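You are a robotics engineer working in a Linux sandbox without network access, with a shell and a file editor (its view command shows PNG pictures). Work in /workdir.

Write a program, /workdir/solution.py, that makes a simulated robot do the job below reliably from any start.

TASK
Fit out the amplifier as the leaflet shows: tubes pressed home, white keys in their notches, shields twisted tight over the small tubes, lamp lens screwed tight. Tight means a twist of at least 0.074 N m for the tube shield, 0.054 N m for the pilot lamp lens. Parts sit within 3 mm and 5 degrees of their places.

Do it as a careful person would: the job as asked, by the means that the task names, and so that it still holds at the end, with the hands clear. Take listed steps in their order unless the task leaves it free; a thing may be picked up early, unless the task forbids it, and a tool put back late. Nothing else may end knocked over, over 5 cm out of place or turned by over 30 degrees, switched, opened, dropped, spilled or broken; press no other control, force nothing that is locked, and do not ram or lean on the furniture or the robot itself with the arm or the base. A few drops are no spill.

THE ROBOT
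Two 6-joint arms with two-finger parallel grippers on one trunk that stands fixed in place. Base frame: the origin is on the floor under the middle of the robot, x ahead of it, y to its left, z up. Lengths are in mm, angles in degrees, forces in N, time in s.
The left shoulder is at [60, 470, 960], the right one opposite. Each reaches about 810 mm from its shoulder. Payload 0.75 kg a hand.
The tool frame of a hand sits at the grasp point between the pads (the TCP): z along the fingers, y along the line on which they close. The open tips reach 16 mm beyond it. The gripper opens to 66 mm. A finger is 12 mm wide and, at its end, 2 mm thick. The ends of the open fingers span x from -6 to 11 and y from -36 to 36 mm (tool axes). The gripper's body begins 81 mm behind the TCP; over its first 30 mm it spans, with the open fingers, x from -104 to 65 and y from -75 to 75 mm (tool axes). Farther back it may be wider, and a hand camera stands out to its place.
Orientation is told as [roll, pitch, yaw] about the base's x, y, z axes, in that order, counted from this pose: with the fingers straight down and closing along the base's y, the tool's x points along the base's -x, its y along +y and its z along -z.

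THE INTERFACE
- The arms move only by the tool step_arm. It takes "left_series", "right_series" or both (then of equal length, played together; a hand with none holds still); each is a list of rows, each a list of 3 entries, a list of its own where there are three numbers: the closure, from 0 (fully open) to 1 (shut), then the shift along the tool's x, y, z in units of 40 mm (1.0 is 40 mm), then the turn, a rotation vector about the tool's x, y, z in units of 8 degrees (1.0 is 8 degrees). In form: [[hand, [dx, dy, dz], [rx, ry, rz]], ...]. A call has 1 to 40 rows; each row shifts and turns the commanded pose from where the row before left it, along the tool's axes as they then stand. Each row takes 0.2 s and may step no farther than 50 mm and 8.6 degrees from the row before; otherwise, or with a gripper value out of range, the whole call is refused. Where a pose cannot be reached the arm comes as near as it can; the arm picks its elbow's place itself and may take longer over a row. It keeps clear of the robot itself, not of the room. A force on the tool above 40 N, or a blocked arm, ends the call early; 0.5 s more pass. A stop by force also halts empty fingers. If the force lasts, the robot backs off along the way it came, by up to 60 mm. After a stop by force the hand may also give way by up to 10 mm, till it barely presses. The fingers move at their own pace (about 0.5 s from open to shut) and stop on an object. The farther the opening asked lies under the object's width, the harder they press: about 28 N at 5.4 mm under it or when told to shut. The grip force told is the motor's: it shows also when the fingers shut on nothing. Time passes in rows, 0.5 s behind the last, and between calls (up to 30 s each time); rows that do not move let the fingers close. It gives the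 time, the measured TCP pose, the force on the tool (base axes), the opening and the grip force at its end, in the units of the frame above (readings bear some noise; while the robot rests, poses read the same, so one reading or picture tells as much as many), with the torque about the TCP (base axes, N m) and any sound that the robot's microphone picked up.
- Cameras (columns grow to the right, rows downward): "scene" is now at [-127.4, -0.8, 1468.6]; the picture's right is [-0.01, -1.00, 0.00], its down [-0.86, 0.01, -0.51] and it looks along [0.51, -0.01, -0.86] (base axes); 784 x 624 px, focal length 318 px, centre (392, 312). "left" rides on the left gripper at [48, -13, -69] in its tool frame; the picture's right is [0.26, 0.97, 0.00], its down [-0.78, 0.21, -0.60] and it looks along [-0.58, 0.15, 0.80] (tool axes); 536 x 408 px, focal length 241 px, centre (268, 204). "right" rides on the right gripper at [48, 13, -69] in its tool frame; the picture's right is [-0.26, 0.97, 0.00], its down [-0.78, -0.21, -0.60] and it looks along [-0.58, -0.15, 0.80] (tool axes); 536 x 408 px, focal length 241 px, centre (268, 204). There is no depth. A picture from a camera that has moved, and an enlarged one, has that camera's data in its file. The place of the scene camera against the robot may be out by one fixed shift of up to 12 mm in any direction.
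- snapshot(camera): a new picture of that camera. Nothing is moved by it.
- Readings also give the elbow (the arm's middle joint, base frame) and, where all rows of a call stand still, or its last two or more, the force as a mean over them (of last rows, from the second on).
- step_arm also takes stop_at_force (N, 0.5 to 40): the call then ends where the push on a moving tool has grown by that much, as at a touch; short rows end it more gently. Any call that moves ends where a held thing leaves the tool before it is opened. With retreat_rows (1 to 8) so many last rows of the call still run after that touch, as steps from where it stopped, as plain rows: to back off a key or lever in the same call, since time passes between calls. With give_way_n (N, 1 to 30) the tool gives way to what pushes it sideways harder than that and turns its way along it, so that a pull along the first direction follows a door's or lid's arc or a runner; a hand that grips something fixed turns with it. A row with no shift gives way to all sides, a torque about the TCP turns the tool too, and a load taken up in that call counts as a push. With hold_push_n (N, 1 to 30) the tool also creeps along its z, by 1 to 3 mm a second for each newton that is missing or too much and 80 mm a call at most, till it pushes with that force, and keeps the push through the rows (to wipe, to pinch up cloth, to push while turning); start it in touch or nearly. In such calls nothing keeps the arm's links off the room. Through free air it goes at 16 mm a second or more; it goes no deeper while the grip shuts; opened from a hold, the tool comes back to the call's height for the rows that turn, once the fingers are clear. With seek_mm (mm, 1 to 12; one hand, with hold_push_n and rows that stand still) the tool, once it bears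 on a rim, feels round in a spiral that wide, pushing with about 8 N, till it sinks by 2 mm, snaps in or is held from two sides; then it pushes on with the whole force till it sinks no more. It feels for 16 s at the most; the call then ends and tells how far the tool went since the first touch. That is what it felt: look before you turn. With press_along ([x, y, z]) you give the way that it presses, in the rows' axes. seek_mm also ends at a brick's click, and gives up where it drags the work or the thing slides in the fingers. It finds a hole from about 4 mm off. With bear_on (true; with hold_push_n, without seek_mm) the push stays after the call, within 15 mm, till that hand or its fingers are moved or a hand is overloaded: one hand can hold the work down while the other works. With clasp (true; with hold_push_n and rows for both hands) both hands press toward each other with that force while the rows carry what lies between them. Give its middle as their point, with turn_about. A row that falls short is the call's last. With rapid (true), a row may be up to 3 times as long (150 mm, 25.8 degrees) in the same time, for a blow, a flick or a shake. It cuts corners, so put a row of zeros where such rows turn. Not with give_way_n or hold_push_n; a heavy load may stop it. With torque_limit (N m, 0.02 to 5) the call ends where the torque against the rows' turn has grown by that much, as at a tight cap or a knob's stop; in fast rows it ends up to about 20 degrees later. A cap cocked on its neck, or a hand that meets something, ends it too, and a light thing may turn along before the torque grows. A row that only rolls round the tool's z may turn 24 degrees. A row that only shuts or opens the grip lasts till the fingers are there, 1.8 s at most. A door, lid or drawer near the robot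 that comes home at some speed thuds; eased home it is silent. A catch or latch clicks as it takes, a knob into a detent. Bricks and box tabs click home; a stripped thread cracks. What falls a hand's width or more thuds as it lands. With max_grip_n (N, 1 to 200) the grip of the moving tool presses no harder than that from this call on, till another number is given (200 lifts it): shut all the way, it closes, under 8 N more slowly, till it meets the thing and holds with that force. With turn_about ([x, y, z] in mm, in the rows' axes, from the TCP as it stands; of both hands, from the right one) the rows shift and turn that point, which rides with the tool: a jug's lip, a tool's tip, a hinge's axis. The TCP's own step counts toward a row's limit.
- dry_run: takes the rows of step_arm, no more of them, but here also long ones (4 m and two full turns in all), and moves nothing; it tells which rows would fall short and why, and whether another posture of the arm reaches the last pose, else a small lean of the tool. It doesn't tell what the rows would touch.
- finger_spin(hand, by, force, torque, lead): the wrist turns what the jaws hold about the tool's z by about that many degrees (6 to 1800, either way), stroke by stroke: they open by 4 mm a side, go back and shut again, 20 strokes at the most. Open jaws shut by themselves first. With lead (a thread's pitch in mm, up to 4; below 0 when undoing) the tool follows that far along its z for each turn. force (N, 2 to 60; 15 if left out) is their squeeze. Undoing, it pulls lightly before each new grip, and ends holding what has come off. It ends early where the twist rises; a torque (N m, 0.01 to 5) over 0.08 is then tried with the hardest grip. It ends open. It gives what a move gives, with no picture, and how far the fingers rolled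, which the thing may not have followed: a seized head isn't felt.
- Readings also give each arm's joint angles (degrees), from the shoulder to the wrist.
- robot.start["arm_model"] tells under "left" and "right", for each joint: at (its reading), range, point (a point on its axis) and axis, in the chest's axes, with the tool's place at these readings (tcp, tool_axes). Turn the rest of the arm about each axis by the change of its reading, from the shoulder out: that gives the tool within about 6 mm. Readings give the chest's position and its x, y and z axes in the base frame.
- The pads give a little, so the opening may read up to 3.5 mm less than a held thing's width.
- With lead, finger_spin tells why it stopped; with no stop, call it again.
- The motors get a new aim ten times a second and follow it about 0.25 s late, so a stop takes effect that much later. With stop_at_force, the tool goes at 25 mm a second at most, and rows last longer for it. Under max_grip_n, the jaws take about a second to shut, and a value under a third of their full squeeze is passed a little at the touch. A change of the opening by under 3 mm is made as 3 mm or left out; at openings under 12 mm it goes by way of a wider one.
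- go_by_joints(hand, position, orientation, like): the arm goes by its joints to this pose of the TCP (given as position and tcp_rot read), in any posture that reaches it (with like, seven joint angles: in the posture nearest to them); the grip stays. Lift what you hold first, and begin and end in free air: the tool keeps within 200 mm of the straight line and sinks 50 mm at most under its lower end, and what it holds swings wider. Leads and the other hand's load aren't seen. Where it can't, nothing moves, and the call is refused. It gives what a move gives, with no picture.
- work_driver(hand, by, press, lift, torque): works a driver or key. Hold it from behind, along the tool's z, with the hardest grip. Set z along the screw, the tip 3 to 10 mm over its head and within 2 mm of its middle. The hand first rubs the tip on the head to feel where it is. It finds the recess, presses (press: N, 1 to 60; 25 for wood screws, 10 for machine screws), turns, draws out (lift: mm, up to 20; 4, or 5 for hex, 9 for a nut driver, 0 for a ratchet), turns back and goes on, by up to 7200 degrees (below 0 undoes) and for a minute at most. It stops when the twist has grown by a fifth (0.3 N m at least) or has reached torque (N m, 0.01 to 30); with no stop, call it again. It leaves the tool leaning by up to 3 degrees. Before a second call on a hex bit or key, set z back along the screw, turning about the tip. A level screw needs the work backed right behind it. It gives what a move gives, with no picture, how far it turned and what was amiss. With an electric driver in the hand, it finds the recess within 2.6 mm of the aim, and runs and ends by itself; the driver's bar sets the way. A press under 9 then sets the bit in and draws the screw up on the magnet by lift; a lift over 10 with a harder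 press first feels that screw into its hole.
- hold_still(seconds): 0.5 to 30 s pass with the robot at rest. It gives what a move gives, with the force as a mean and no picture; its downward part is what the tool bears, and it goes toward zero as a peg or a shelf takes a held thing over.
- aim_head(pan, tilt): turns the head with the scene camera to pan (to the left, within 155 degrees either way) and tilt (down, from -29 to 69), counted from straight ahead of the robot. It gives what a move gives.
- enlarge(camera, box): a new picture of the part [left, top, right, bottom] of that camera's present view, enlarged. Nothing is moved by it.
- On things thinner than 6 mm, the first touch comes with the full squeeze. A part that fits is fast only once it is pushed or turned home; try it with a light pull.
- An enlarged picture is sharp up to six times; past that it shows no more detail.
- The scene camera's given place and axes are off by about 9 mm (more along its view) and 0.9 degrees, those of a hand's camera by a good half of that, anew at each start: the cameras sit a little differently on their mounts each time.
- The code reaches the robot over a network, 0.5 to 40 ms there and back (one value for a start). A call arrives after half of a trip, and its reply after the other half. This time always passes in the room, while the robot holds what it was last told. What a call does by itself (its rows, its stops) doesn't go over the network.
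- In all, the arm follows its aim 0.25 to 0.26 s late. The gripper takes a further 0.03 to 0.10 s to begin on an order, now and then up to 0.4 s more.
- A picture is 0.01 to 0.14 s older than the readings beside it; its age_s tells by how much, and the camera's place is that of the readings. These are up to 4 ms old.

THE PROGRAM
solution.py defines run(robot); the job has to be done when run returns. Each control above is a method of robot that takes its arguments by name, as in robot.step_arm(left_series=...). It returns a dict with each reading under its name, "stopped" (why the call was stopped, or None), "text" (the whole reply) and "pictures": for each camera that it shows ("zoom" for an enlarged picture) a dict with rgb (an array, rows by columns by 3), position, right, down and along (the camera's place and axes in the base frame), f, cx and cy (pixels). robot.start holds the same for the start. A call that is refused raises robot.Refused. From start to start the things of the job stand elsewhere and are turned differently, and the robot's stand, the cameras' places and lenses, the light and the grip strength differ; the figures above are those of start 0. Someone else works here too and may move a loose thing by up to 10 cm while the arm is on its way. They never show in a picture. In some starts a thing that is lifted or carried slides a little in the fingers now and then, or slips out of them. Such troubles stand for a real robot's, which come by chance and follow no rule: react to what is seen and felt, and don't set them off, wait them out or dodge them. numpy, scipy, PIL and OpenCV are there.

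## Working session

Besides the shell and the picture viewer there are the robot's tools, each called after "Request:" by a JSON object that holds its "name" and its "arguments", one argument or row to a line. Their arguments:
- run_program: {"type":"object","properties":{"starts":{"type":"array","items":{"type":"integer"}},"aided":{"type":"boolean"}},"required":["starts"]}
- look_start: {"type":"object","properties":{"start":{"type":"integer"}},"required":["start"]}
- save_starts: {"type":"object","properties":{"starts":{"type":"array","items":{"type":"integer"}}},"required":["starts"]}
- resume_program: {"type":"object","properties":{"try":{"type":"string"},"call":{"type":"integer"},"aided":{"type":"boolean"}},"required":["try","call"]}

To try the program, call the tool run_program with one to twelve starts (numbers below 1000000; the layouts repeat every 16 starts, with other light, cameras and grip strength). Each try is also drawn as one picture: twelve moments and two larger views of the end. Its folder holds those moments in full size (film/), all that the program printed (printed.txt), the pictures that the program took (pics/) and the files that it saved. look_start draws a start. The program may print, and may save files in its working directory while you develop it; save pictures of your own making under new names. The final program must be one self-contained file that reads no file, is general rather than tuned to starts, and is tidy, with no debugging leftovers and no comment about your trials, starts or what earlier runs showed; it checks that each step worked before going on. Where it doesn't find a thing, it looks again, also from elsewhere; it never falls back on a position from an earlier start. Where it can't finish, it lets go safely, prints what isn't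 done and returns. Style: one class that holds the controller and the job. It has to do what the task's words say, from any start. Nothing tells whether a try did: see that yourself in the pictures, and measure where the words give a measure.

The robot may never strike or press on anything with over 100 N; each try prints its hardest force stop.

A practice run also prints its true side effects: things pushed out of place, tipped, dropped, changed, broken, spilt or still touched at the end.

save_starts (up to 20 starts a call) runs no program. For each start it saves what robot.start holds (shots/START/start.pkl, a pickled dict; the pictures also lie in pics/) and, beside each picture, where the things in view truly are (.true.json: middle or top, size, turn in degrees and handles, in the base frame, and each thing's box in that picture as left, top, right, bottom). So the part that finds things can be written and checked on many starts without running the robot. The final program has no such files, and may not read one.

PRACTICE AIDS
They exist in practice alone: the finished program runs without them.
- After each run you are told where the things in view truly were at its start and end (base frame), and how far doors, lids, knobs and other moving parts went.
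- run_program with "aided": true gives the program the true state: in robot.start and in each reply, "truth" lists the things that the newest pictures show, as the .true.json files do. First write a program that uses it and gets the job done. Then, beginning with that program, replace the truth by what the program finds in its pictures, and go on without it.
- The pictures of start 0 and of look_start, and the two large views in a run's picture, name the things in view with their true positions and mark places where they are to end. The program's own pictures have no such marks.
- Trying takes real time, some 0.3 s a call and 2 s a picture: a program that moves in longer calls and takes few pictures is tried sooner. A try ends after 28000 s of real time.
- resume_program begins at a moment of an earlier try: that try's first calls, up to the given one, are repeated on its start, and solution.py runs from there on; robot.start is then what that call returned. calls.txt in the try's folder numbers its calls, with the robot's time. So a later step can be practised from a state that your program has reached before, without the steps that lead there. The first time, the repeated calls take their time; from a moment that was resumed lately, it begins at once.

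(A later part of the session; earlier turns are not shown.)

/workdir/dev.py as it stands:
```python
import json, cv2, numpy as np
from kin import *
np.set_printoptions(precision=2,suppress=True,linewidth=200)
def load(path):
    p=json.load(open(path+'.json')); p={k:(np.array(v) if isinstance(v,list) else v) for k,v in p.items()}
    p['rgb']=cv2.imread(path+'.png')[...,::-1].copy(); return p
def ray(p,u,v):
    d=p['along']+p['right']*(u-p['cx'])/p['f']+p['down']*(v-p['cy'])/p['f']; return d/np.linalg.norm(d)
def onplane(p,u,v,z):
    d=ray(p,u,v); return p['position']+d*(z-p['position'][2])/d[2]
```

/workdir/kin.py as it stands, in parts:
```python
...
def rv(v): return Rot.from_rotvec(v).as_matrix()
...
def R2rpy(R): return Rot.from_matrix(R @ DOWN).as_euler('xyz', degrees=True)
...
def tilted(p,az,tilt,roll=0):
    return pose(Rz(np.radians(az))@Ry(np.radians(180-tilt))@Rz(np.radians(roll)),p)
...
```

```bash
cd /workdir; cat runs/007_start0/printed.txt; python3 -c "
from dev import *
import pickle
log=pickle.load(open('runs/007_start0/log.pkl','rb'))
print([(i,l[0],round(l[1]['f'])) for i,l in enumerate(log)])
ims=[l[1]['rgb'][::-1,::-1,::-1] for l in log if l[0]=='partz']
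ims.append(np.zeros_like(ims[0]))
cv2.imwrite('tmp/m.png',cv2.resize(np.vstack([np.hstack(ims[:4]),np.hstack(ims[4:8])]),None,fx=0.85,fy=0.85,interpolation=cv2.INTER_AREA))
"
```

```text
[(0, 'scene', 318), (1, 'scene', 1589), (2, 'holder', 1906), (3, 'board', 1906), (4, 'left', 241), (5, 'leftz', 482), (6, 'left', 241), (7, 'leftz', 482), (8, 'left', 241), (9, 'leftz', 482), (10, 'left', 241), (11, 'leftz', 482), (12, 'left', 241), (13, 'leftz', 482), (14, 'left', 241), (15, 'leftz', 482), (16, 'left', 241), (17, 'leftz', 482), (18, 'right', 241), (19, 'rightz', 482), (20, 'right', 241), (21, 'rightz', 482), (22, 'right', 241), (23, 'rightz', 482), (24, 'right', 241), (25, 'rightz', 482), (26, 'right', 241), (27, 'rightz', 482), (28, 'right', 241), (29, 'rightz', 482), (30, 'right', 241), (31, 'rightz', 482), (32, 'part', 241), (33, 'partz', 530), (34, 'part', 241), (35, 'partz', 530), (36, 'part', 241), (37, 'partz', 530), (38, 'part', 241), (39, 'partz', 530), (40, 'part', 241), (41, 'partz', 530), (42, 'part', 241), (43, 'partz', 530), (44, 'part', 241), (45, 'partz', 530)]
```

View /workdir/tmp/m.png

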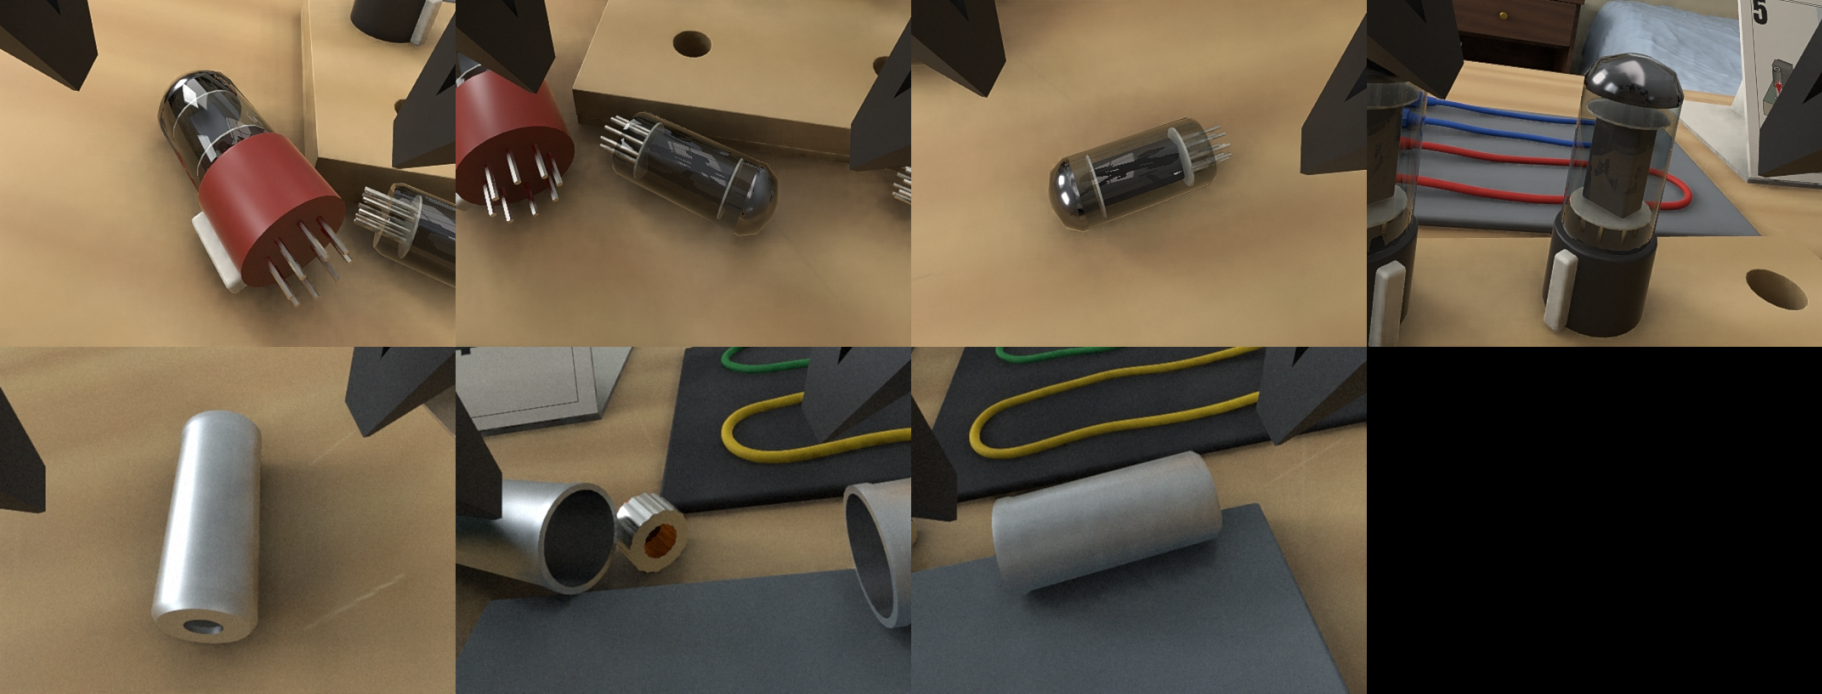

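```bash
cd /workdir; cat > ba.py <<'EOF'
from dev import *
import pickle, itertools
from scipy.optimize import least_squares
from scipy.ndimage import map_coordinates, gaussian_filter
log=pickle.load(open('runs/007_start0/log.pkl','rb'))
P0=dict(H=45,dx=80,px=-45,py1=115,py2=45,py3=-25,ly=-112,lx=-45,ox=36,oy1=58,oy2=0,oy3=-58,fr=16,fh=1.5,br=11.2,bh=10,bi=6.3,orr=19.5,oh=18,oi=16.5,lr=11,lh=2,tx0=2,tx1=10,tw=4.3)
names=list(P0)
def circ(c,r,cam,which,n=36):
    a=np.arange(n)*2*np.pi/n; d=np.stack([np.cos(a),np.sin(a),0*a],1); X=np.array(c)+r*d
    t=np.stack([-np.sin(a),np.cos(a),0*a],1)
    v=cam-X; s=(d*v).sum(1)/np.linalg.norm(v[:,:2],axis=1)
    m={'all':s>-9,'near':s>0.3,'far':s<-0.1,'side':np.abs(s)<0.45}[which]
    return X,t,m
def line(a,b,n):
    a=np.array(a,float);b=np.array(b,float); s=(np.arange(n)+.5)/n
    return a+s[:,None]*(b-a),np.tile((b-a)/np.linalg.norm(b-a),(n,1)),np.ones(n,bool)
def model(P,cam):
    L=[line((-P['dx'],-160,0),(-P['dx'],160,0),60),line((-P['dx'],-160,0),(0,-160,0),15),line((-P['dx'],160,0),(0,160,0),15),line((P['dx'],-90,0),(P['dx'],90,0),30)]
    l=line((-P['dx'],-160,-P['H']),(-P['dx'],160,-P['H']),30); L.append((l[0],l[1],l[2]&(cam[0]<-120)))
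    for k in '123':
        c=(P['px'],P['py'+k])
        L+=[circ((*c,0),P['fr'],cam,'near'),circ((*c,P['fh']),P['fr'],cam,'side'),circ((*c,P['bh']),P['br'],cam,'all'),circ((*c,P['bh']),P['bi'],cam,'all')]
        c=(P['ox'],P['oy'+k])
        L+=[circ((*c,0),P['orr'],cam,'near'),circ((*c,P['oh']),P['orr'],cam,'all'),circ((*c,P['oh']),P['oi'],cam,'far')]
        y=c[1]; A=(P['tx1'],y,0);B=(P['tx0'],y+P['tw'],0);C=(P['tx0'],y-P['tw'],0)
        L+=[line(A,B,4),line(B,C,4),line(C,A,4)]
    L+=[circ((P['lx'],P['ly'],0),P['lr'],cam,'near'),circ((P['lx'],P['ly'],P['lh']),P['lr'],cam,'far')]
    return [np.concatenate(x) for x in zip(*L)]
class V:
    def __init__(s,p):
        s.p=p; s.R=np.stack([p['right'],p['down'],p['along']],1); U,_,W=np.linalg.svd(s.R); s.R=U@W
        s.t=p['position']-np.array([526,-65,785.]); s.R0=s.R.copy(); s.t0=s.t.copy()
        s.im=cv2.GaussianBlur(p['rgb'].astype(np.float32),(0,0),0.7); s.k=1.;s.d=0.
    def pr(s,X,R=None,t=None,k=None,d=None):
        R=s.R if R is None else R; t=s.t if t is None else t; k=s.k if k is None else k; d=s.d if d is None else d
        Y=(X-t)@R; u=Y[:,:2]/np.maximum(Y[:,2:],5); u=u*(1+d*np.minimum((u*u).sum(1,keepdims=True),3))
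        return u*s.p['f']*k+[s.p['cx']-.5,s.p['cy']-.5]
def samp(im,uv):
    return cv2.remap(im,uv[...,0].astype(np.float32),uv[...,1].astype(np.float32),cv2.INTER_LINEAR,borderMode=cv2.BORDER_REPLICATE)
def find(v,X,T,m,reach):
    u=v.pr(X); t=v.pr(X+T*.1)-u; t/=np.linalg.norm(t,axis=1,keepdims=True)+1e-9; n=t[:,::-1]*[1,-1]
    h,w=v.im.shape[:2]; m=m&(u[:,0]>3)&(u[:,0]<w-4)&(u[:,1]>3)&(u[:,1]<h-4)
    o=np.arange(-reach-1,reach+1.01,.5)
    pr=sum(samp(v.im,u[:,None]+o[None,:,None]*n[:,None]+t[:,None]*k) for k in(-1,0,1))/3
    g=np.linalg.norm(pr[:,2:]-pr[:,:-2],axis=2); o=o[1:-1]
    i=np.argmax(g*np.exp(-.5*(o/reach)**2),1); ok=m&(i>0)&(i<len(o)-1); i=np.clip(i,1,len(o)-2); r=np.arange(len(i))
    a,b,c=g[r,i-1],g[r,i],g[r,i+1]; d=o[i]+.5*np.clip(.5*(a-c)/(a-2*b+c-1e-9),-1,1)
    ok&=b>5
    return u+n*d[:,None],n,ok
def coarse(v):
    im=v.im; g=((im[...,1]-im[...,0])/(im[...,1]+im[...,0]+10)>.1)&(im[...,1]>im[...,2]*.97)
    wh=(im.min(2)>110)&(im.max(2)-im.min(2)<45); br=(im[...,0]>im[...,1]*1.3)&(im[...,0]<130)
    F=np.stack([g,wh,br],-1).astype(np.float32); F=cv2.GaussianBlur(F,(0,0),v.p['f']/150)
    P=P0; pts=[];W=[]
    for x in np.arange(-100,100,5.):
        for y in np.arange(-180,181,5.):
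            if x>0 and abs(y)>85: continue
            ins=abs(x)<80 and abs(y)<160
            if min(np.hypot(x-P['px'],y-P['py'+k]) for k in '123')<16: pts.append((x,y,3));W.append((-2,3,0))
            elif min(np.hypot(x-P['ox'],y-P['oy'+k]) for k in '123')<19: pts.append((x,y,9));W.append((-2,0,2))
            else: pts.append((x,y,0));W.append((1,0,0) if ins else (-1,0,0))
    pts=np.array(pts);W=np.array(W,float)
    def sc(x):
        u=v.pr(pts,v.R0@rv(np.radians(x[:3])),v.t0+x[3:]); h,w=F.shape[:2]; ok=(u[:,0]>0)&(u[:,0]<w)&(u[:,1]>0)&(u[:,1]<h)
        return (samp(F,u[:,None])[:,0]*W).sum(1)@ok
    best=max((np.array([a,b,c,0,0,0.]) for a,b,c in itertools.product(np.arange(-8,9,2.),repeat=3)),key=sc) if v.p['f']<300 else np.zeros(6)
    for st in (1,.5,.25,.12):
        for it in range(40):
            C=[best]+[best+np.random.randn(6)*st*np.array([1,1,1,5,5,5])*(1 if v.p['f']<300 else [.3,.3,.3,2,2,2]) for _ in range(10)]; best=max(C,key=sc)
    v.R=v.R0@rv(np.radians(best[:3])); v.t=v.t0+best[3:]
def refine(v,P,reaches):
    for reach in reaches:
        X,T,m=model(P,v.t); e,n,ok=find(v,X,T,m,reach)
        f=lambda x:((v.pr(X[ok],v.R@rv(x[:3]/200),v.t+x[3:])-e[ok])*n[ok]).sum(1)
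        s=least_squares(f,np.zeros(6),loss='cauchy',f_scale=reach/4); v.R=v.R@rv(s.x[:3]/200); v.t=v.t+s.x[3:]
    return np.median(np.abs(s.fun)),ok.sum()
def draw(v,P):
    X,T,m=model(P,v.t); im=cv2.resize(v.p['rgb'][...,::-1],None,fx=2,fy=2)
    for u in v.pr(X[m]): 
        if np.abs(u).max()<3000: cv2.circle(im,(int(u[0]*2+1),int(u[1]*2+1)),1,(0,0,255),-1)
    return im
if __name__=='__main__':
    np.random.seed(0)
    vs=[]
    for i in [1]+list(range(4,32)):
        v=V(log[i][1]); v.i=i
        if log[i][0].endswith('z'): v.R,v.t=vs[-1].R,vs[-1].t
        else: coarse(v)
        q=refine(v,P0,[8,6,4,3,3] if v.p['f']>300 else [5,4,3,2,2]); vs.append(v)
        print(i,q,np.degrees(Rot.from_matrix(v.R@v.R0.T).as_rotvec()),v.t-v.t0)
    pickle.dump(vs,open('tmp/vs.pkl','wb'))
    cv2.imwrite('tmp/m.png',np.hstack([cv2.resize(draw(vs[0],P0),(1025,816)),draw(vs[2],P0)]))
EOF
python3 ba.py
```

```text
1 (np.float64(0.5578477371774065), np.int64(641)) [ 0.12 -1.93  1.07] [ -5.59 -10.44 -54.66]
4 (np.float64(0.6399958204388572), np.int64(534)) [ 1.44 -1.14 -0.77] [-3.45 -1.64 -5.13]
5 (np.float64(0.675947198144791), np.int64(390)) [ 0.93 -1.44 -0.02] [-4.64 -1.82 -7.72]
6 (np.float64(0.5479300732861326), np.int64(647)) [ 0.59 -0.13 -0.54] [-0.8   1.73 -9.6 ]
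7 (np.float64(0.8369530680415541), np.int64(456)) [ 0.65 -0.32 -0.25] [ -0.7    0.68 -10.47]
8 (np.float64(0.5846981101746886), np.int64(539)) [ 0.63 -1.55 -1.01] [-0.58  8.16 -8.04]
9 (np.float64(1.0567778919424318), np.int64(367)) [ 0.08 -0.18 -1.27] [ 1.67  9.77 -6.66]
10 (np.float64(0.6578321909704858), np.int64(662)) [ 0.36 -0.87 -0.97] [ -3.62   0.89 -10.4 ]
11 (np.float64(0.8357687223096211), np.int64(541)) [ 0.51 -1.17 -0.39] [ -4.3   -1.24 -11.65]
12 (np.float64(0.7590508167238762), np.int64(189)) [3.18 3.19 4.18] [-12.86  -5.01   8.64]
13 (np.float64(0.5470761946578366), np.int64(63)) [-0.62  4.93 -3.66] [-6.57 22.66 13.44]
14 (np.float64(0.7573480750591307), np.int64(272)) [-0.11 -0.74 -1.78] [  2.75   6.72 -14.24]
15 (np.float64(1.1270892250744429), np.int64(168)) [ 0.54  0.35 -1.05] [ 1.72  5.18 -9.47]
16 (np.float64(0.7878798218437146), np.int64(153)) [5.13 6.82 2.07] [10.47  1.3  39.12]
17 (np.float64(0.6228044446807453), np.int64(98)) [ 4.76 13.79  1.5 ] [39.81  7.02 54.29]
18 (np.float64(0.6170066708757933), np.int64(575)) [ 1.79  1.62 -3.36] [-1.07 -5.43 -4.17]
19 (np.float64(0.8123429165886905), np.int64(451)) [ 1.32  0.92 -4.06] [-4.13 -2.31 -5.02]
20 (np.float64(0.7719951988078703), np.int64(586)) [ 2.34  1.18 -4.04] [  5.19  -9.91 -12.74]
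21 (np.float64(0.9527199942615191), np.int64(412)) [ 2.11  1.49 -4.28] [  4.93  -9.41 -11.31]
22 (np.float64(0.6442608595119586), np.int64(557)) [ 2.29  2.05 -3.06] [ 8.12 -7.32 -3.19]
23 (np.float64(0.7785751397554606), np.int64(292)) [ 1.31  1.28 -4.13] [ 3.15 -5.92 -0.17]
24 (np.float64(0.711415924175356), np.int64(685)) [ 2.85  0.57 -2.25] [ -7.01  -9.26 -12.31]
25 (np.float64(0.9578620664840323), np.int64(503)) [ 3.71  1.09 -1.8 ] [ -6.45 -13.25  -9.12]
26 (np.float64(0.9358620283131546), np.int64(151)) [ -3.19   1.82 -13.78] [-19.14  15.12   5.05]
27 (np.float64(0.8216655846011784), np.int64(74)) [ -2.17   3.83 -12.56] [-20.21   9.77  13.75]
28 (np.float64(0.6983844027697504), np.int64(140)) [-1.48  7.91 -8.2 ] [  7.28 -10.74  21.87]
29 (np.float64(0.5428226473655049), np.int64(94)) [ 0.34 12.95 -6.18] [ 20.56 -21.15  30.13]
30 (np.float64(0.9311983379375373), np.int64(255)) [ 6.77  0.86 19.18] [ 17.05 -49.17 -10.52]
31 (np.float64(1.332764228936683), np.int64(88)) [ 6.08  1.51 18.49] [ 17.14 -46.08  -8.92]
```

View /workdir/tmp/m.png

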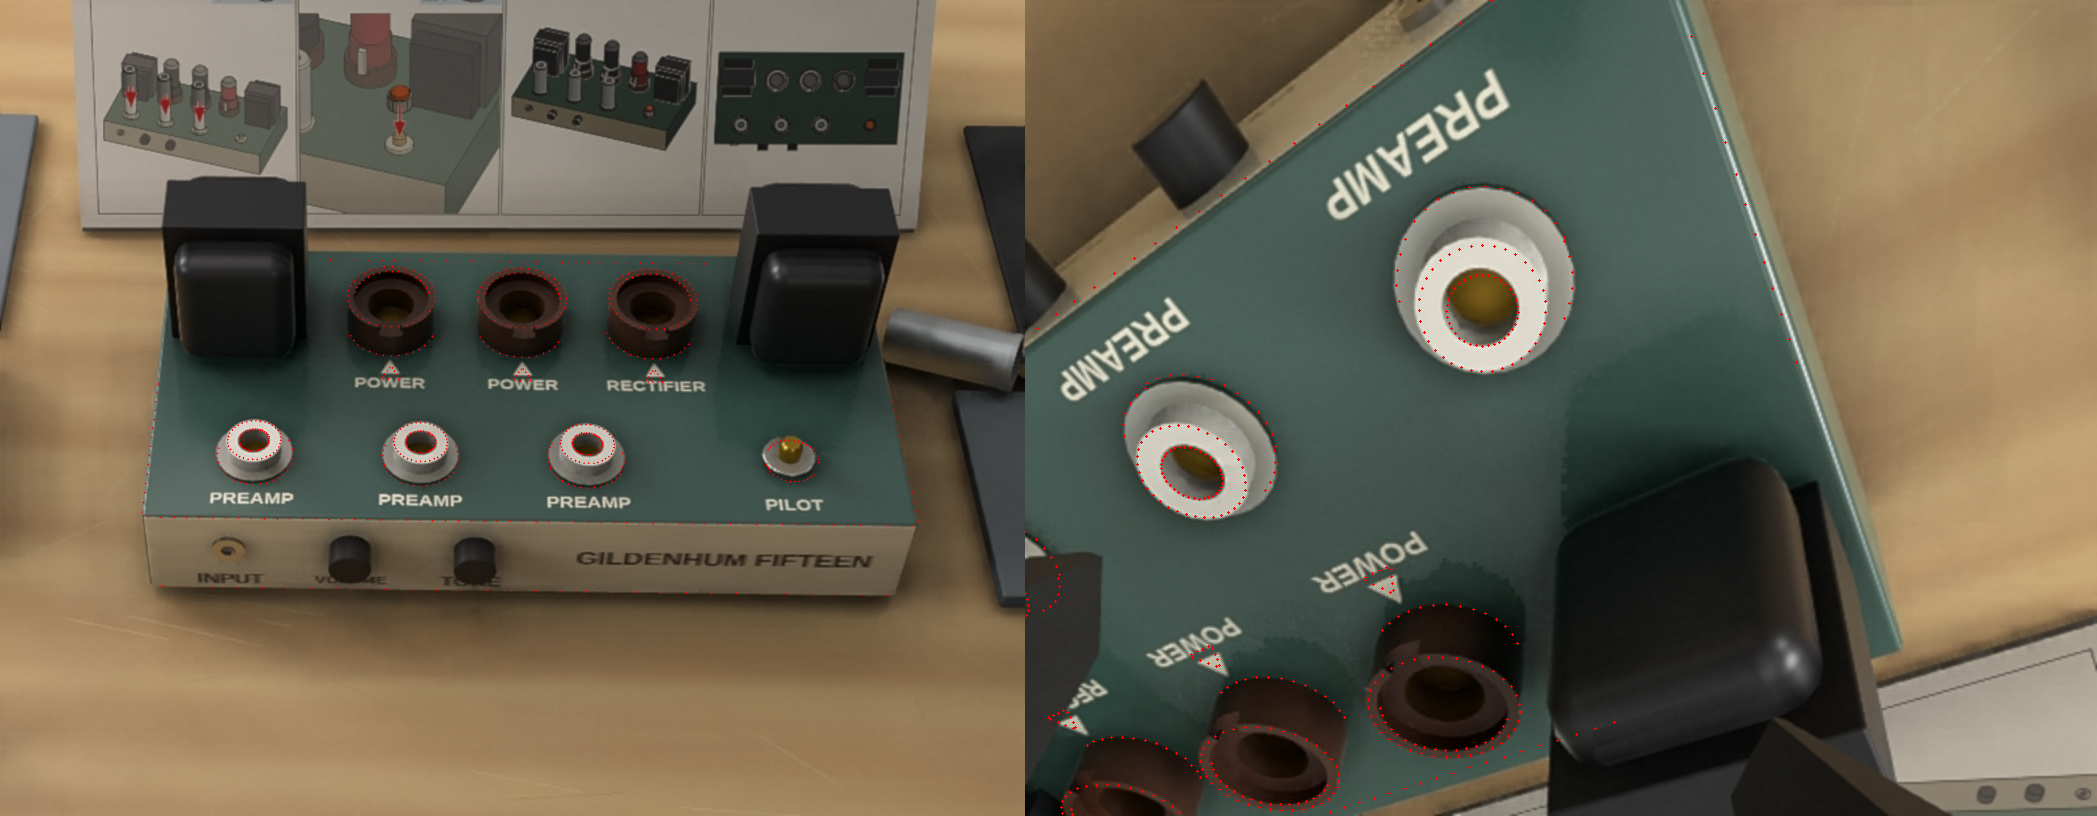

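```bash
cd /workdir; cat > ba2.py <<'EOF'
from ba import *
import __main__; __main__.V=V
vs=pickle.load(open('tmp/vs.pkl','rb'))
vs=[v for v in vs if v.i in (1,4,5,6,7,8,9,10,11,14,15,18,19,20,21,22,23,24,25)]
grp={};
for v in vs:
    v.g=grp.setdefault(v.i//2,len(grp)); v.c=0 if v.i==1 else 1 if v.i<18 else 2
G=len(grp); P=dict(P0); P['tx0']=3; P['tx1']=11;P['bh']=9
lead={}
for v in vs: lead.setdefault(v.g,v); v.R,v.t=lead[v.g].R,lead[v.g].t
K=np.zeros((3,2))
for reach in (6,5,4,4,3,3,2,2,2):
    E=[]
    for v in vs:
        X,T,m=model(P,v.t); E.append(find(v,X,T,m,reach if v.p['f']>300 else max(2,reach//2+1)))
    def f(x):
        Q=dict(zip(names,x[:len(names)])); kk=x[len(names):len(names)+6].reshape(3,2)/100; y=x[len(names)+6:].reshape(G,6)
        X=model(Q,vs[0].t)[0]
        return np.concatenate([((v.pr(X[ok],v.R@rv(y[v.g,:3]/200),v.t+y[v.g,3:],1+kk[v.c,0],kk[v.c,1])-e[ok])*n[ok]).sum(1) for v,(e,n,ok) in zip(vs,E)]+[kk[0]*100])
    s=least_squares(f,np.r_[[P[n] for n in names],K.ravel(),np.zeros(G*6)],loss='cauchy',f_scale=reach/5,max_nfev=12)
    P=dict(zip(names,s.x[:len(names)])); K=s.x[len(names):len(names)+6].reshape(3,2); y=s.x[len(names)+6:].reshape(G,6)
    for v in vs: v.R=v.R@rv(y[v.g,:3]/200); v.t=v.t+y[v.g,3:]; v.k=1+K[v.c,0]/100; v.d=K[v.c,1]/100
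    print(reach,np.median(np.abs(s.fun)),K.ravel())
print({k:round(float(x),2) for k,x in P.items()})
for v in lead.values(): print(v.i,np.degrees(Rot.from_matrix(v.R@v.R0.T).as_rotvec()),v.t-v.t0)
pickle.dump((P,vs),open('tmp/vs2.pkl','wb'))
cv2.imwrite('tmp/m.png',np.hstack([draw(vs[4],P),draw(vs[2],P)])[::1,:][:700,200:1900])
EOF
python3 ba2.py
```

```text
6 0.4776332721723996 [ 0.58  0.15  3.28  0.35  0.65 -0.59]
5 0.38665111432432414 [-0.05  0.57  2.4   0.19  0.67 -0.62]
4 0.368837457372178 [-0.04  0.39  1.87  0.04  0.76 -0.57]
4 0.3656022016556887 [-0.01  0.36  1.94  0.03  0.82 -0.54]
3 0.34561100317867877 [ 0.02  0.48  1.85  0.02  0.81 -0.48]
3 0.3429091354017769 [ 0.04  0.42  1.82  0.01  0.82 -0.48]
2 0.32989981970507426 [ 0.1   0.27  1.76 -0.03  0.78 -0.49]
2 0.3282068221821719 [ 0.11  0.16  1.72 -0.02  0.75 -0.46]
2 0.32665671274233027 [ 0.1   0.16  1.7  -0.02  0.74 -0.48]
{'H': 47.82, 'dx': 79.74, 'px': -44.38, 'py1': 116.55, 'py2': 45.84, 'py3': -24.97, 'ly': -110.95, 'lx': -43.95, 'ox': 31.23, 'oy1': 58.65, 'oy2': 0.31, 'oy3': -58.23, 'fr': 15.98, 'fh': 0.75, 'br': 11.71, 'bh': 7.69, 'bi': 6.61, 'orr': 17.95, 'oh': 16.89, 'oi': 17.94, 'lr': 10.35, 'lh': 2.5, 'tx0': 2.63, 'tx1': 11.47, 'tw': 4.47}
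1 [-0.53  0.21  0.61] [ 15.82   2.9  -30.74]
4 [-1.21 -0.1  -1.83] [  1.65   8.8  -11.41]
6 [-0.05  0.33 -1.42] [ -0.05   6.43 -11.17]
8 [ 0.1  -0.68 -1.43] [  2.73   5.04 -11.8 ]
10 [-0.72  0.71 -1.71] [ 0.18  7.73 -8.49]
14 [-0.81 -0.99 -2.05] [  3.67   7.23 -18.85]
18 [ 3.38  2.22 -2.5 ] [  3.64  -9.39 -11.79]
20 [ 2.98  1.58 -3.03] [  8.2  -12.55 -15.42]
22 [ 3.59  1.74 -2.63] [  8.89  -6.16 -12.26]
24 [ 2.48  2.7  -2.33] [-0.16 -7.1  -7.45]
```

```bash
cd /workdir; cat > solution.py <<'EOF'
import numpy as np, os, sys, time, pickle
sys.path.insert(0,'/workdir')
from kin import *
def run(robot):
    log=[]
    def go(h,T):
        return robot.go_by_joints(hand=h, position=T[:3,3].tolist(), orientation=R2rpy(T[:3,:3]).tolist())
    def keep(tag,r):
        p=list(r['pictures'].values())[0]; log.append((tag,p)); return p
    for pan,tilt in ((0,10),(35,10),(-35,15),(0,35)):
        robot.aim_head(pan=pan,tilt=tilt); robot.hold_still(seconds=0.5); keep('scene',robot.snapshot(camera='scene'))
    for h,s in (('left',1),('right',-1)):
        for az,tl in ((0,45),(30,45),(-30,45),(0,65)):
            T=tilted([0,0,0],az,tl); T[:3,3]=np.array([430,s*430,1200])-T[:3,:3]@[48,-13*s,-69]
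            go(h,T); robot.hold_still(seconds=1); keep(h,robot.snapshot(camera=h))
    pickle.dump(log,open('log.pkl','wb'))
EOF
cat > selfcal.py <<'EOF'
from dev import *
import pickle,sys
from scipy.optimize import least_squares
sift=cv2.SIFT_create(contrastThreshold=0.02)
for d in sys.argv[1:]:
  log=pickle.load(open(d+'/log.pkl','rb'))
  for cam in ('scene','left','right'):
    ps=[p for t,p in log if t==cam]; F=[sift.detectAndCompute(cv2.cvtColor(p['rgb'],cv2.COLOR_RGB2GRAY),None) for p in ps]
    Rs=[np.stack([p['right'],p['down'],p['along']],1) for p in ps]; M=[]
    c=np.array([ps[0]['cx'],ps[0]['cy']])-.25; f0=ps[0]['f']
    for j in (1,2,3):
        m=[a for a,b in cv2.BFMatcher().knnMatch(F[0][1],F[j][1],k=2) if a.distance<.75*b.distance]
        A=np.array([F[0][0][a.queryIdx].pt for a in m]);B=np.array([F[j][0][a.trainIdx].pt for a in m])
        ok=np.linalg.norm(A-B,axis=1)>20; A,B=A[ok],B[ok]
        H,ok=cv2.findHomography(A,B,cv2.RANSAC,3); ok=ok[:,0]>0; M.append((A[ok],B[ok]))
    def res(x):
        out=[]
        def un(u):
            u=(u-c-x[2:4])/(f0*(1+x[0]/100)); u=u*(1+x[1]/100*(u*u).sum(1,keepdims=True)); return np.c_[u,np.ones(len(u))]
        for j,(A,B) in enumerate(M):
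            a=un(A)@Rs[0].T; a=a/np.linalg.norm(a,axis=1,keepdims=True)*2500+ps[0]['position']-ps[j+1]['position']
            a=a@(Rs[j+1]@rv(x[4+3*j:7+3*j]/57.3)); out.append(((a/a[:,2:]-un(B))[:,:2]*f0).ravel())
        return np.concatenate(out)
    s=least_squares(res,np.zeros(13),loss='cauchy',f_scale=.4)
    print(d,cam,f0,[len(a) for a,b in M],'f%,k%,dc',s.x[:4],'res %.2f'%np.median(np.abs(s.fun)),s.x[4:])
EOF
```

```text
(no output)
```

Request:
{"name": "run_program", "arguments": {
  "starts": [0,1,2,8]
}}

```text
start 0: the program ran to its end; ended at 35 s after 36 calls; force stops 0; side effects: none; picture: runs/008_start0/film.png
truly, at the start (base frame, mm): amplifier chassis middle [520.0, -65.0, 801.0], turned -90.0 degrees; power tube middle [529.0, 350.0, 793.0], turned -44.0 degrees; power tube middle [537.0, 284.0, 793.0], turned -139.0 degrees; rectifier tube middle [430.0, 400.0, 755.0], turned 128.0 degrees; small glass tube middle [427.0, 336.0, 750.0], turned 78.0 degrees; small glass tube middle [366.0, 184.0, 751.0], turned -176.0 degrees; small glass tube middle [435.0, 248.0, 750.0], turned 168.0 degrees; tube shield middle [584.0, -271.0, 757.0], turned -18.0 degrees; tube shield middle [420.0, -572.0, 754.0], turned 67.0 degrees; tube shield middle [557.0, -393.0, 763.0], turned -175.0 degrees; pilot lamp lens middle [586.0, -309.0, 749.0], turned 128.0 degrees; tube holder middle [510.0, 279.0, 749.0], turned -84.0 degrees; yellow plug middle [621.0, -516.0, 751.0], turned 0.0 degrees; yellow plug middle [661.0, -516.0, 751.0], turned 0.0 degrees
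truly, at the end (base frame, mm): amplifier chassis middle [520.0, -65.0, 801.0], turned -90.0 degrees; power tube middle [529.0, 350.0, 793.0], turned -44.0 degrees; power tube middle [537.0, 284.0, 793.0], turned -139.0 degrees; rectifier tube middle [430.0, 400.0, 755.0], turned 128.0 degrees; small glass tube middle [427.0, 336.0, 750.0], turned 78.0 degrees; small glass tube middle [366.0, 184.0, 751.0], turned -176.0 degrees; small glass tube middle [435.0, 248.0, 750.0], turned 168.0 degrees; tube shield middle [584.0, -271.0, 757.0], turned -18.0 degrees; tube shield middle [420.0, -572.0, 754.0], turned 67.0 degrees; tube shield middle [557.0, -393.0, 763.0], turned -175.0 degrees; pilot lamp lens middle [586.0, -309.0, 749.0], turned 128.0 degrees

start 1: the program ran to its end; ended at 34 s after 36 calls; force stops 0; side effects: none; picture: runs/008_start1/film.png
truly, at the start (base frame, mm): amplifier chassis middle [520.0, -65.0, 801.0], turned -90.0 degrees; power tube middle [531.0, 314.0, 793.0], turned -50.0 degrees; power tube middle [411.0, 274.0, 754.0], turned 166.0 degrees; rectifier tube middle [448.0, 124.0, 755.0], turned 80.0 degrees; small glass tube middle [581.0, 233.0, 750.0], turned -92.0 degrees; small glass tube middle [473.0, 245.0, 779.0], turned -90.0 degrees; small glass tube middle [473.0, 370.0, 750.0], turned -163.0 degrees; tube shield middle [463.0, -256.0, 759.0], turned 134.0 degrees; tube shield middle [495.0, -456.0, 759.0], turned -112.0 degrees; tube shield middle [322.0, -450.0, 754.0], turned -176.0 degrees; pilot lamp lens middle [477.0, -320.0, 758.0], turned 70.0 degrees; tube holder middle [505.0, 245.0, 749.0], turned -90.0 degrees; shield board middle [505.0, -355.0, 744.0], turned -90.0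 degrees; red patch lead middle [642.0, 280.0, 748.0]
truly, at the end (base frame, mm): amplifier chassis middle [520.0, -65.0, 801.0], turned -90.0 degrees; power tube middle [531.0, 314.0, 793.0], turned -50.0 degrees; power tube middle [411.0, 274.0, 754.0], turned 166.0 degrees; rectifier tube middle [448.0, 124.0, 755.0], turned 80.0 degrees; small glass tube middle [581.0, 233.0, 750.0], turned -92.0 degrees; small glass tube middle [473.0, 245.0, 779.0], turned -90.0 degrees; small glass tube middle [473.0, 370.0, 750.0], turned -163.0 degrees; tube shield middle [463.0, -256.0, 759.0], turned 134.0 degrees; tube shield middle [495.0, -456.0, 759.0], turned -112.0 degrees; tube shield middle [322.0, -450.0, 754.0], turned -176.0 degrees; pilot lamp lens middle [477.0, -320.0, 758.0], turned 70.0 degrees

start 2: the program ran to its end; ended at 34 s after 36 calls; force stops 0; side effects: none; picture: runs/008_start2/film.png
truly, at the start (base frame, mm): amplifier chassis middle [520.0, -15.0, 801.0], turned -90.0 degrees; power tube middle [532.0, 363.0, 793.0], turned -50.0 degrees; power tube middle [532.0, 296.0, 793.0], turned -145.0 degrees; rectifier tube middle [531.0, 224.0, 787.0], turned -65.0 degrees; small glass tube middle [447.0, 423.0, 750.0], turned 104.0 degrees; small glass tube middle [473.0, 295.0, 779.0], turned -90.0 degrees; small glass tube middle [464.0, 177.0, 750.0], turned -96.0 degrees; tube shield middle [547.0, -315.0, 762.0], turned -108.0 degrees; tube shield middle [474.0, -269.0, 763.0], turned -141.0 degrees; tube shield middle [355.0, -186.0, 754.0], turned 141.0 degrees; pilot lamp lens middle [488.0, -208.0, 749.0], turned -52.0 degrees; tube holder middle [505.0, 295.0, 749.0], turned -90.0 degrees; shield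 board middle [505.0, -305.0, 744.0], turned -90.0 degrees
truly, at the end (base frame, mm): amplifier chassis middle [520.0, -15.0, 801.0], turned -90.0 degrees; power tube middle [532.0, 363.0, 793.0], turned -50.0 degrees; power tube middle [532.0, 296.0, 793.0], turned -145.0 degrees; rectifier tube middle [531.0, 224.0, 787.0], turned -65.0 degrees; small glass tube middle [447.0, 423.0, 750.0], turned 104.0 degrees; small glass tube middle [473.0, 295.0, 779.0], turned -90.0 degrees; small glass tube middle [464.0, 177.0, 750.0], turned -96.0 degrees; tube shield middle [547.0, -315.0, 762.0], turned -108.0 degrees; tube shield middle [474.0, -269.0, 763.0], turned -141.0 degrees; tube shield middle [355.0, -186.0, 754.0], turned 141.0 degrees; pilot lamp lens middle [488.0, -208.0, 749.0], turned -52.0 degrees

start 8: the program ran to its end; ended at 35 s after 36 calls; force stops 0; side effects: none; picture: runs/008_start8/film.png
truly, at the start (base frame, mm): amplifier chassis middle [624.0, -67.0, 801.0], turned -90.0 degrees; power tube middle [627.0, 317.0, 793.0], turned -49.0 degrees; power tube middle [629.0, 250.0, 793.0], turned -144.0 degrees; rectifier tube middle [630.0, 178.0, 787.0], turned -64.0 degrees; small glass tube middle [569.0, 317.0, 779.0], turned -89.0 degrees; small glass tube middle [570.0, 247.0, 779.0], turned -89.0 degrees; small glass tube middle [526.0, 180.0, 750.0], turned 73.0 degrees; tube shield middle [564.0, -351.0, 763.0], turned 107.0 degrees; tube shield middle [611.0, -380.0, 763.0], turned 75.0 degrees; tube shield middle [442.0, -409.0, 754.0], turned -175.0 degrees; pilot lamp lens middle [591.0, -444.0, 749.0], turned -76.0 degrees; shield board middle [593.0, -346.0, 744.0], turned -94.0 degrees
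truly, at the end (base frame, mm): amplifier chassis middle [624.0, -67.0, 801.0], turned -90.0 degrees; power tube middle [627.0, 317.0, 793.0], turned -49.0 degrees; power tube middle [629.0, 250.0, 793.0], turned -144.0 degrees; rectifier tube middle [630.0, 178.0, 787.0], turned -64.0 degrees; small glass tube middle [569.0, 317.0, 779.0], turned -89.0 degrees; small glass tube middle [570.0, 247.0, 779.0], turned -89.0 degrees; small glass tube middle [526.0, 180.0, 750.0], turned 73.0 degrees; tube shield middle [564.0, -351.0, 763.0], turned 107.0 degrees; tube shield middle [611.0, -380.0, 763.0], turned 75.0 degrees; tube shield middle [442.0, -409.0, 754.0], turned -175.0 degrees; pilot lamp lens middle [591.0, -444.0, 749.0], turned -76.0 degrees
```

```bash
cd /workdir; python3 selfcal.py runs/008_start{0,1,2,8}
```

```text
runs/008_start0 scene 317.8 [137, 157, 249] f%,k%,dc [ 4.99 -2.67 -3.1  -2.62] res 0.40 [ 0.29  1.6  -0.   -0.16 -1.06 -0.17  0.96 -0.47  0.57]
runs/008_start0 left 240.9 [69, 65, 104] f%,k%,dc [ 0.45 -0.32 -0.13 -0.13] res 0.21 [ 0.77 -0.23  0.14 -0.6   0.38  0.27 -0.03  0.37  0.43]
runs/008_start0 right 240.9 [149, 179, 125] f%,k%,dc [ 0.51 -0.17  0.3   0.91] res 0.32 [-0.13  0.25 -0.11 -0.18  0.09 -0.17  0.08 -0.01  0.09]
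runs/008_start1 scene 314.2 [108, 113, 164] f%,k%,dc [ 2.4  -1.66 -2.22 -2.93] res 0.49 [ 0.62  1.05 -0.26 -0.63 -0.9  -0.15  0.57 -0.73  0.41]
runs/008_start1 left 240.9 [35, 30, 53] f%,k%,dc [ 1.99 -1.5   0.55 -0.89] res 0.20 [-0.38 -0.09 -0.39  0.29 -0.07  0.08  0.41 -0.01 -0.15]
runs/008_start1 right 240.9 [192, 237, 117] f%,k%,dc [ 1.39 -0.49  0.07  2.73] res 0.17 [-0.86 -0.01  0.4   0.39 -0.03 -0.73  0.11 -0.55 -0.27]
runs/008_start2 scene 363.9 [109, 156, 218] f%,k%,dc [ 1.05 -0.17 -2.69 -2.23] res 0.48 [-0.03  0.52  0.32  0.27 -0.06 -0.22  0.2   0.02  0.2 ]
runs/008_start2 left 240.9 [66, 54, 105] f%,k%,dc [ 1.62 -0.84 -0.19 -0.21] res 0.25 [ 0.76 -0.13  0.26 -0.87  0.21  0.02  0.09  0.57  0.51]
runs/008_start2 right 240.9 [202, 230, 134] f%,k%,dc [ 1.01 -0.25  0.27  1.39] res 0.20 [-1.44 -0.33  0.11  1.34  0.14 -0.91 -0.02 -0.87 -0.89]
runs/008_start8 scene 384.4 [135, 182, 293] f%,k%,dc [ 0.31  0.02 -2.72 -1.03] res 0.46 [-0.17  0.58 -0.12  0.07 -0.17  0.23  0.24 -0.11  0.45]
runs/008_start8 left 240.9 [88, 77, 136] f%,k%,dc [ 1.34 -0.89  0.03  0.08] res 0.24 [-0.2  -2.    0.05  0.93  2.17 -0.61  0.68 -0.94 -0.72]
runs/008_start8 right 240.9 [129, 117, 84] f%,k%,dc [ 1.6  -0.52 -0.09  1.32] res 0.28 [ 0.09  0.08  0.05 -0.17 -0.09  0.29  0.15  0.09 -0.3 ]
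```

```bash
cd /workdir; python3 -c "
from dev import *
for s in (0,1,4):
  p=load(f'shots/{s}/pics/000_scene'); g=cv2.GaussianBlur(p['rgb'].astype(np.float32),(0,0),1); g=g[...,0]-g[...,2]
  out=[]
  for u in range(20,784,40):
    c=g[540:,u-8:u+8].mean(1); d=np.diff(c); i=np.argmax(d); w=d[max(i-2,0):i+3].clip(0); out.append(round(540+float((w*np.arange(max(i-2,0),i+3)[:len(w)]).sum()/w.sum()),1))
  print(out)
"
sed -i 's/u=u\*(1+x\[1\]\/100\*(u\*u).sum(1,keepdims=True)); //; s/u-c-x\[2:4\]/u-c/; s/\*2500+/*2500*np.exp(x[1])+/' selfcal.py; python3 selfcal.py runs/008_start{0,1,2,8}
```

```text
[598.0, 598.0, 598.0, 598.0, 598.1, 598.1, 598.0, 598.1, 598.1, 540.7, 598.2, 598.8, 598.8, 598.8, 598.9, 598.9, 598.8, 598.8, 598.9, 598.9]
[549.0, 592.4, 581.1, 585.0, 556.8, 602.9, 542.7, 556.5, 612.5, 599.5, 564.8, 592.1, 577.2, 615.7, 571.8, 571.2, 574.9, 576.4, 618.3, 558.1]
[562.0, 568.1, 574.2, 580.8, 587.0, 593.2, 599.3, 605.9, 612.0, 569.0, 597.1, 611.7, 581.0, 598.0, 586.6, 585.2, 600.4, 610.4, 595.0, 588.2]
runs/008_start0 scene 317.8 [137, 157, 249] f%,k%,dc [   0.06    0.12 -256.19 1619.83] res 0.46 [ 0.42 -0.24 -0.18 -0.44  0.96 -0.21 -0.52 -0.49  0.61]
runs/008_start0 left 240.9 [69, 65, 104] f%,k%,dc [-0.01  0.02  1.07 -2.  ] res 0.20 [ 0.73 -0.09  0.15 -0.61  0.24  0.26 -0.13  0.35  0.45]
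runs/008_start0 right 240.9 [149, 179, 125] f%,k%,dc [  0.24   0.64  -9.81 -28.18] res 0.33 [-0.18  0.36 -0.2  -0.22  0.03 -0.07 -0.07  0.06  0.09]
runs/008_start1 scene 314.2 [108, 113, 164] f%,k%,dc [    1.01     1.26  7993.97 10184.92] res 0.52 [ 0.73 -0.64 -0.43 -0.89  0.68  0.02 -0.59 -0.7   0.11]
runs/008_start1 left 240.9 [35, 30, 53] f%,k%,dc [-0.01 -0.25  9.6  -3.8 ] res 0.22 [-0.54  0.54 -0.36  0.38 -0.75 -0.01  0.01 -0.1  -0.1 ]
runs/008_start1 right 240.9 [192, 237, 117] f%,k%,dc [-0.05 -0.77 -3.56 -2.56] res 0.19 [-0.76  0.4   0.36  0.34 -0.45 -0.65 -0.27 -0.44 -0.33]
runs/008_start2 scene 363.9 [109, 156, 218] f%,k%,dc [    1.51     0.48 25902.49  2611.36] res 0.59 [-0.05  0.09  0.07  0.11  0.34 -0.1  -0.16  0.01  0.23]
runs/008_start2 left 240.9 [66, 54, 105] f%,k%,dc [   0.3    -0.06   45.69 -189.19] res 0.26 [ 0.66  0.26  0.28 -0.85 -0.2  -0.01 -0.17  0.51  0.55]
runs/008_start2 right 240.9 [202, 230, 134] f%,k%,dc [ 0.13 -0.46  3.15  7.32] res 0.21 [-1.44 -0.09  0.1   1.31 -0.09 -0.89 -0.24 -0.82 -0.91]
runs/008_start8 scene 384.4 [135, 182, 293] f%,k%,dc [   0.49    0.33  134.55 -149.87] res 0.55 [-0.13  0.16 -0.21 -0.05  0.28  0.2  -0.04 -0.13  0.47]
runs/008_start8 left 240.9 [88, 77, 136] f%,k%,dc [-0.15 -0.07  7.8   5.93] res 0.25 [-0.32 -1.6   0.06  0.98  1.75 -0.65  0.39 -1.03 -0.71]
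runs/008_start8 right 240.9 [129, 117, 84] f%,k%,dc [ -0.15  -0.99 -96.51 -26.07] res 0.26 [ 0.19  0.6   0.15 -0.26 -0.44  0.23 -0.2   0.18 -0.34]
```

```bash
cd /workdir; python3 -c "
from dev import *
import pickle
log=pickle.load(open('runs/007_start0/log.pkl','rb'))
ims=[log[i][1]['rgb'][::-1,::-1,::-1] for i in (12,14,16,26,28,30)]
cv2.imwrite('tmp/m.png',np.vstack([np.hstack(ims[:3]),np.hstack(ims[3:])]))
"
```

```text
(no output)
```

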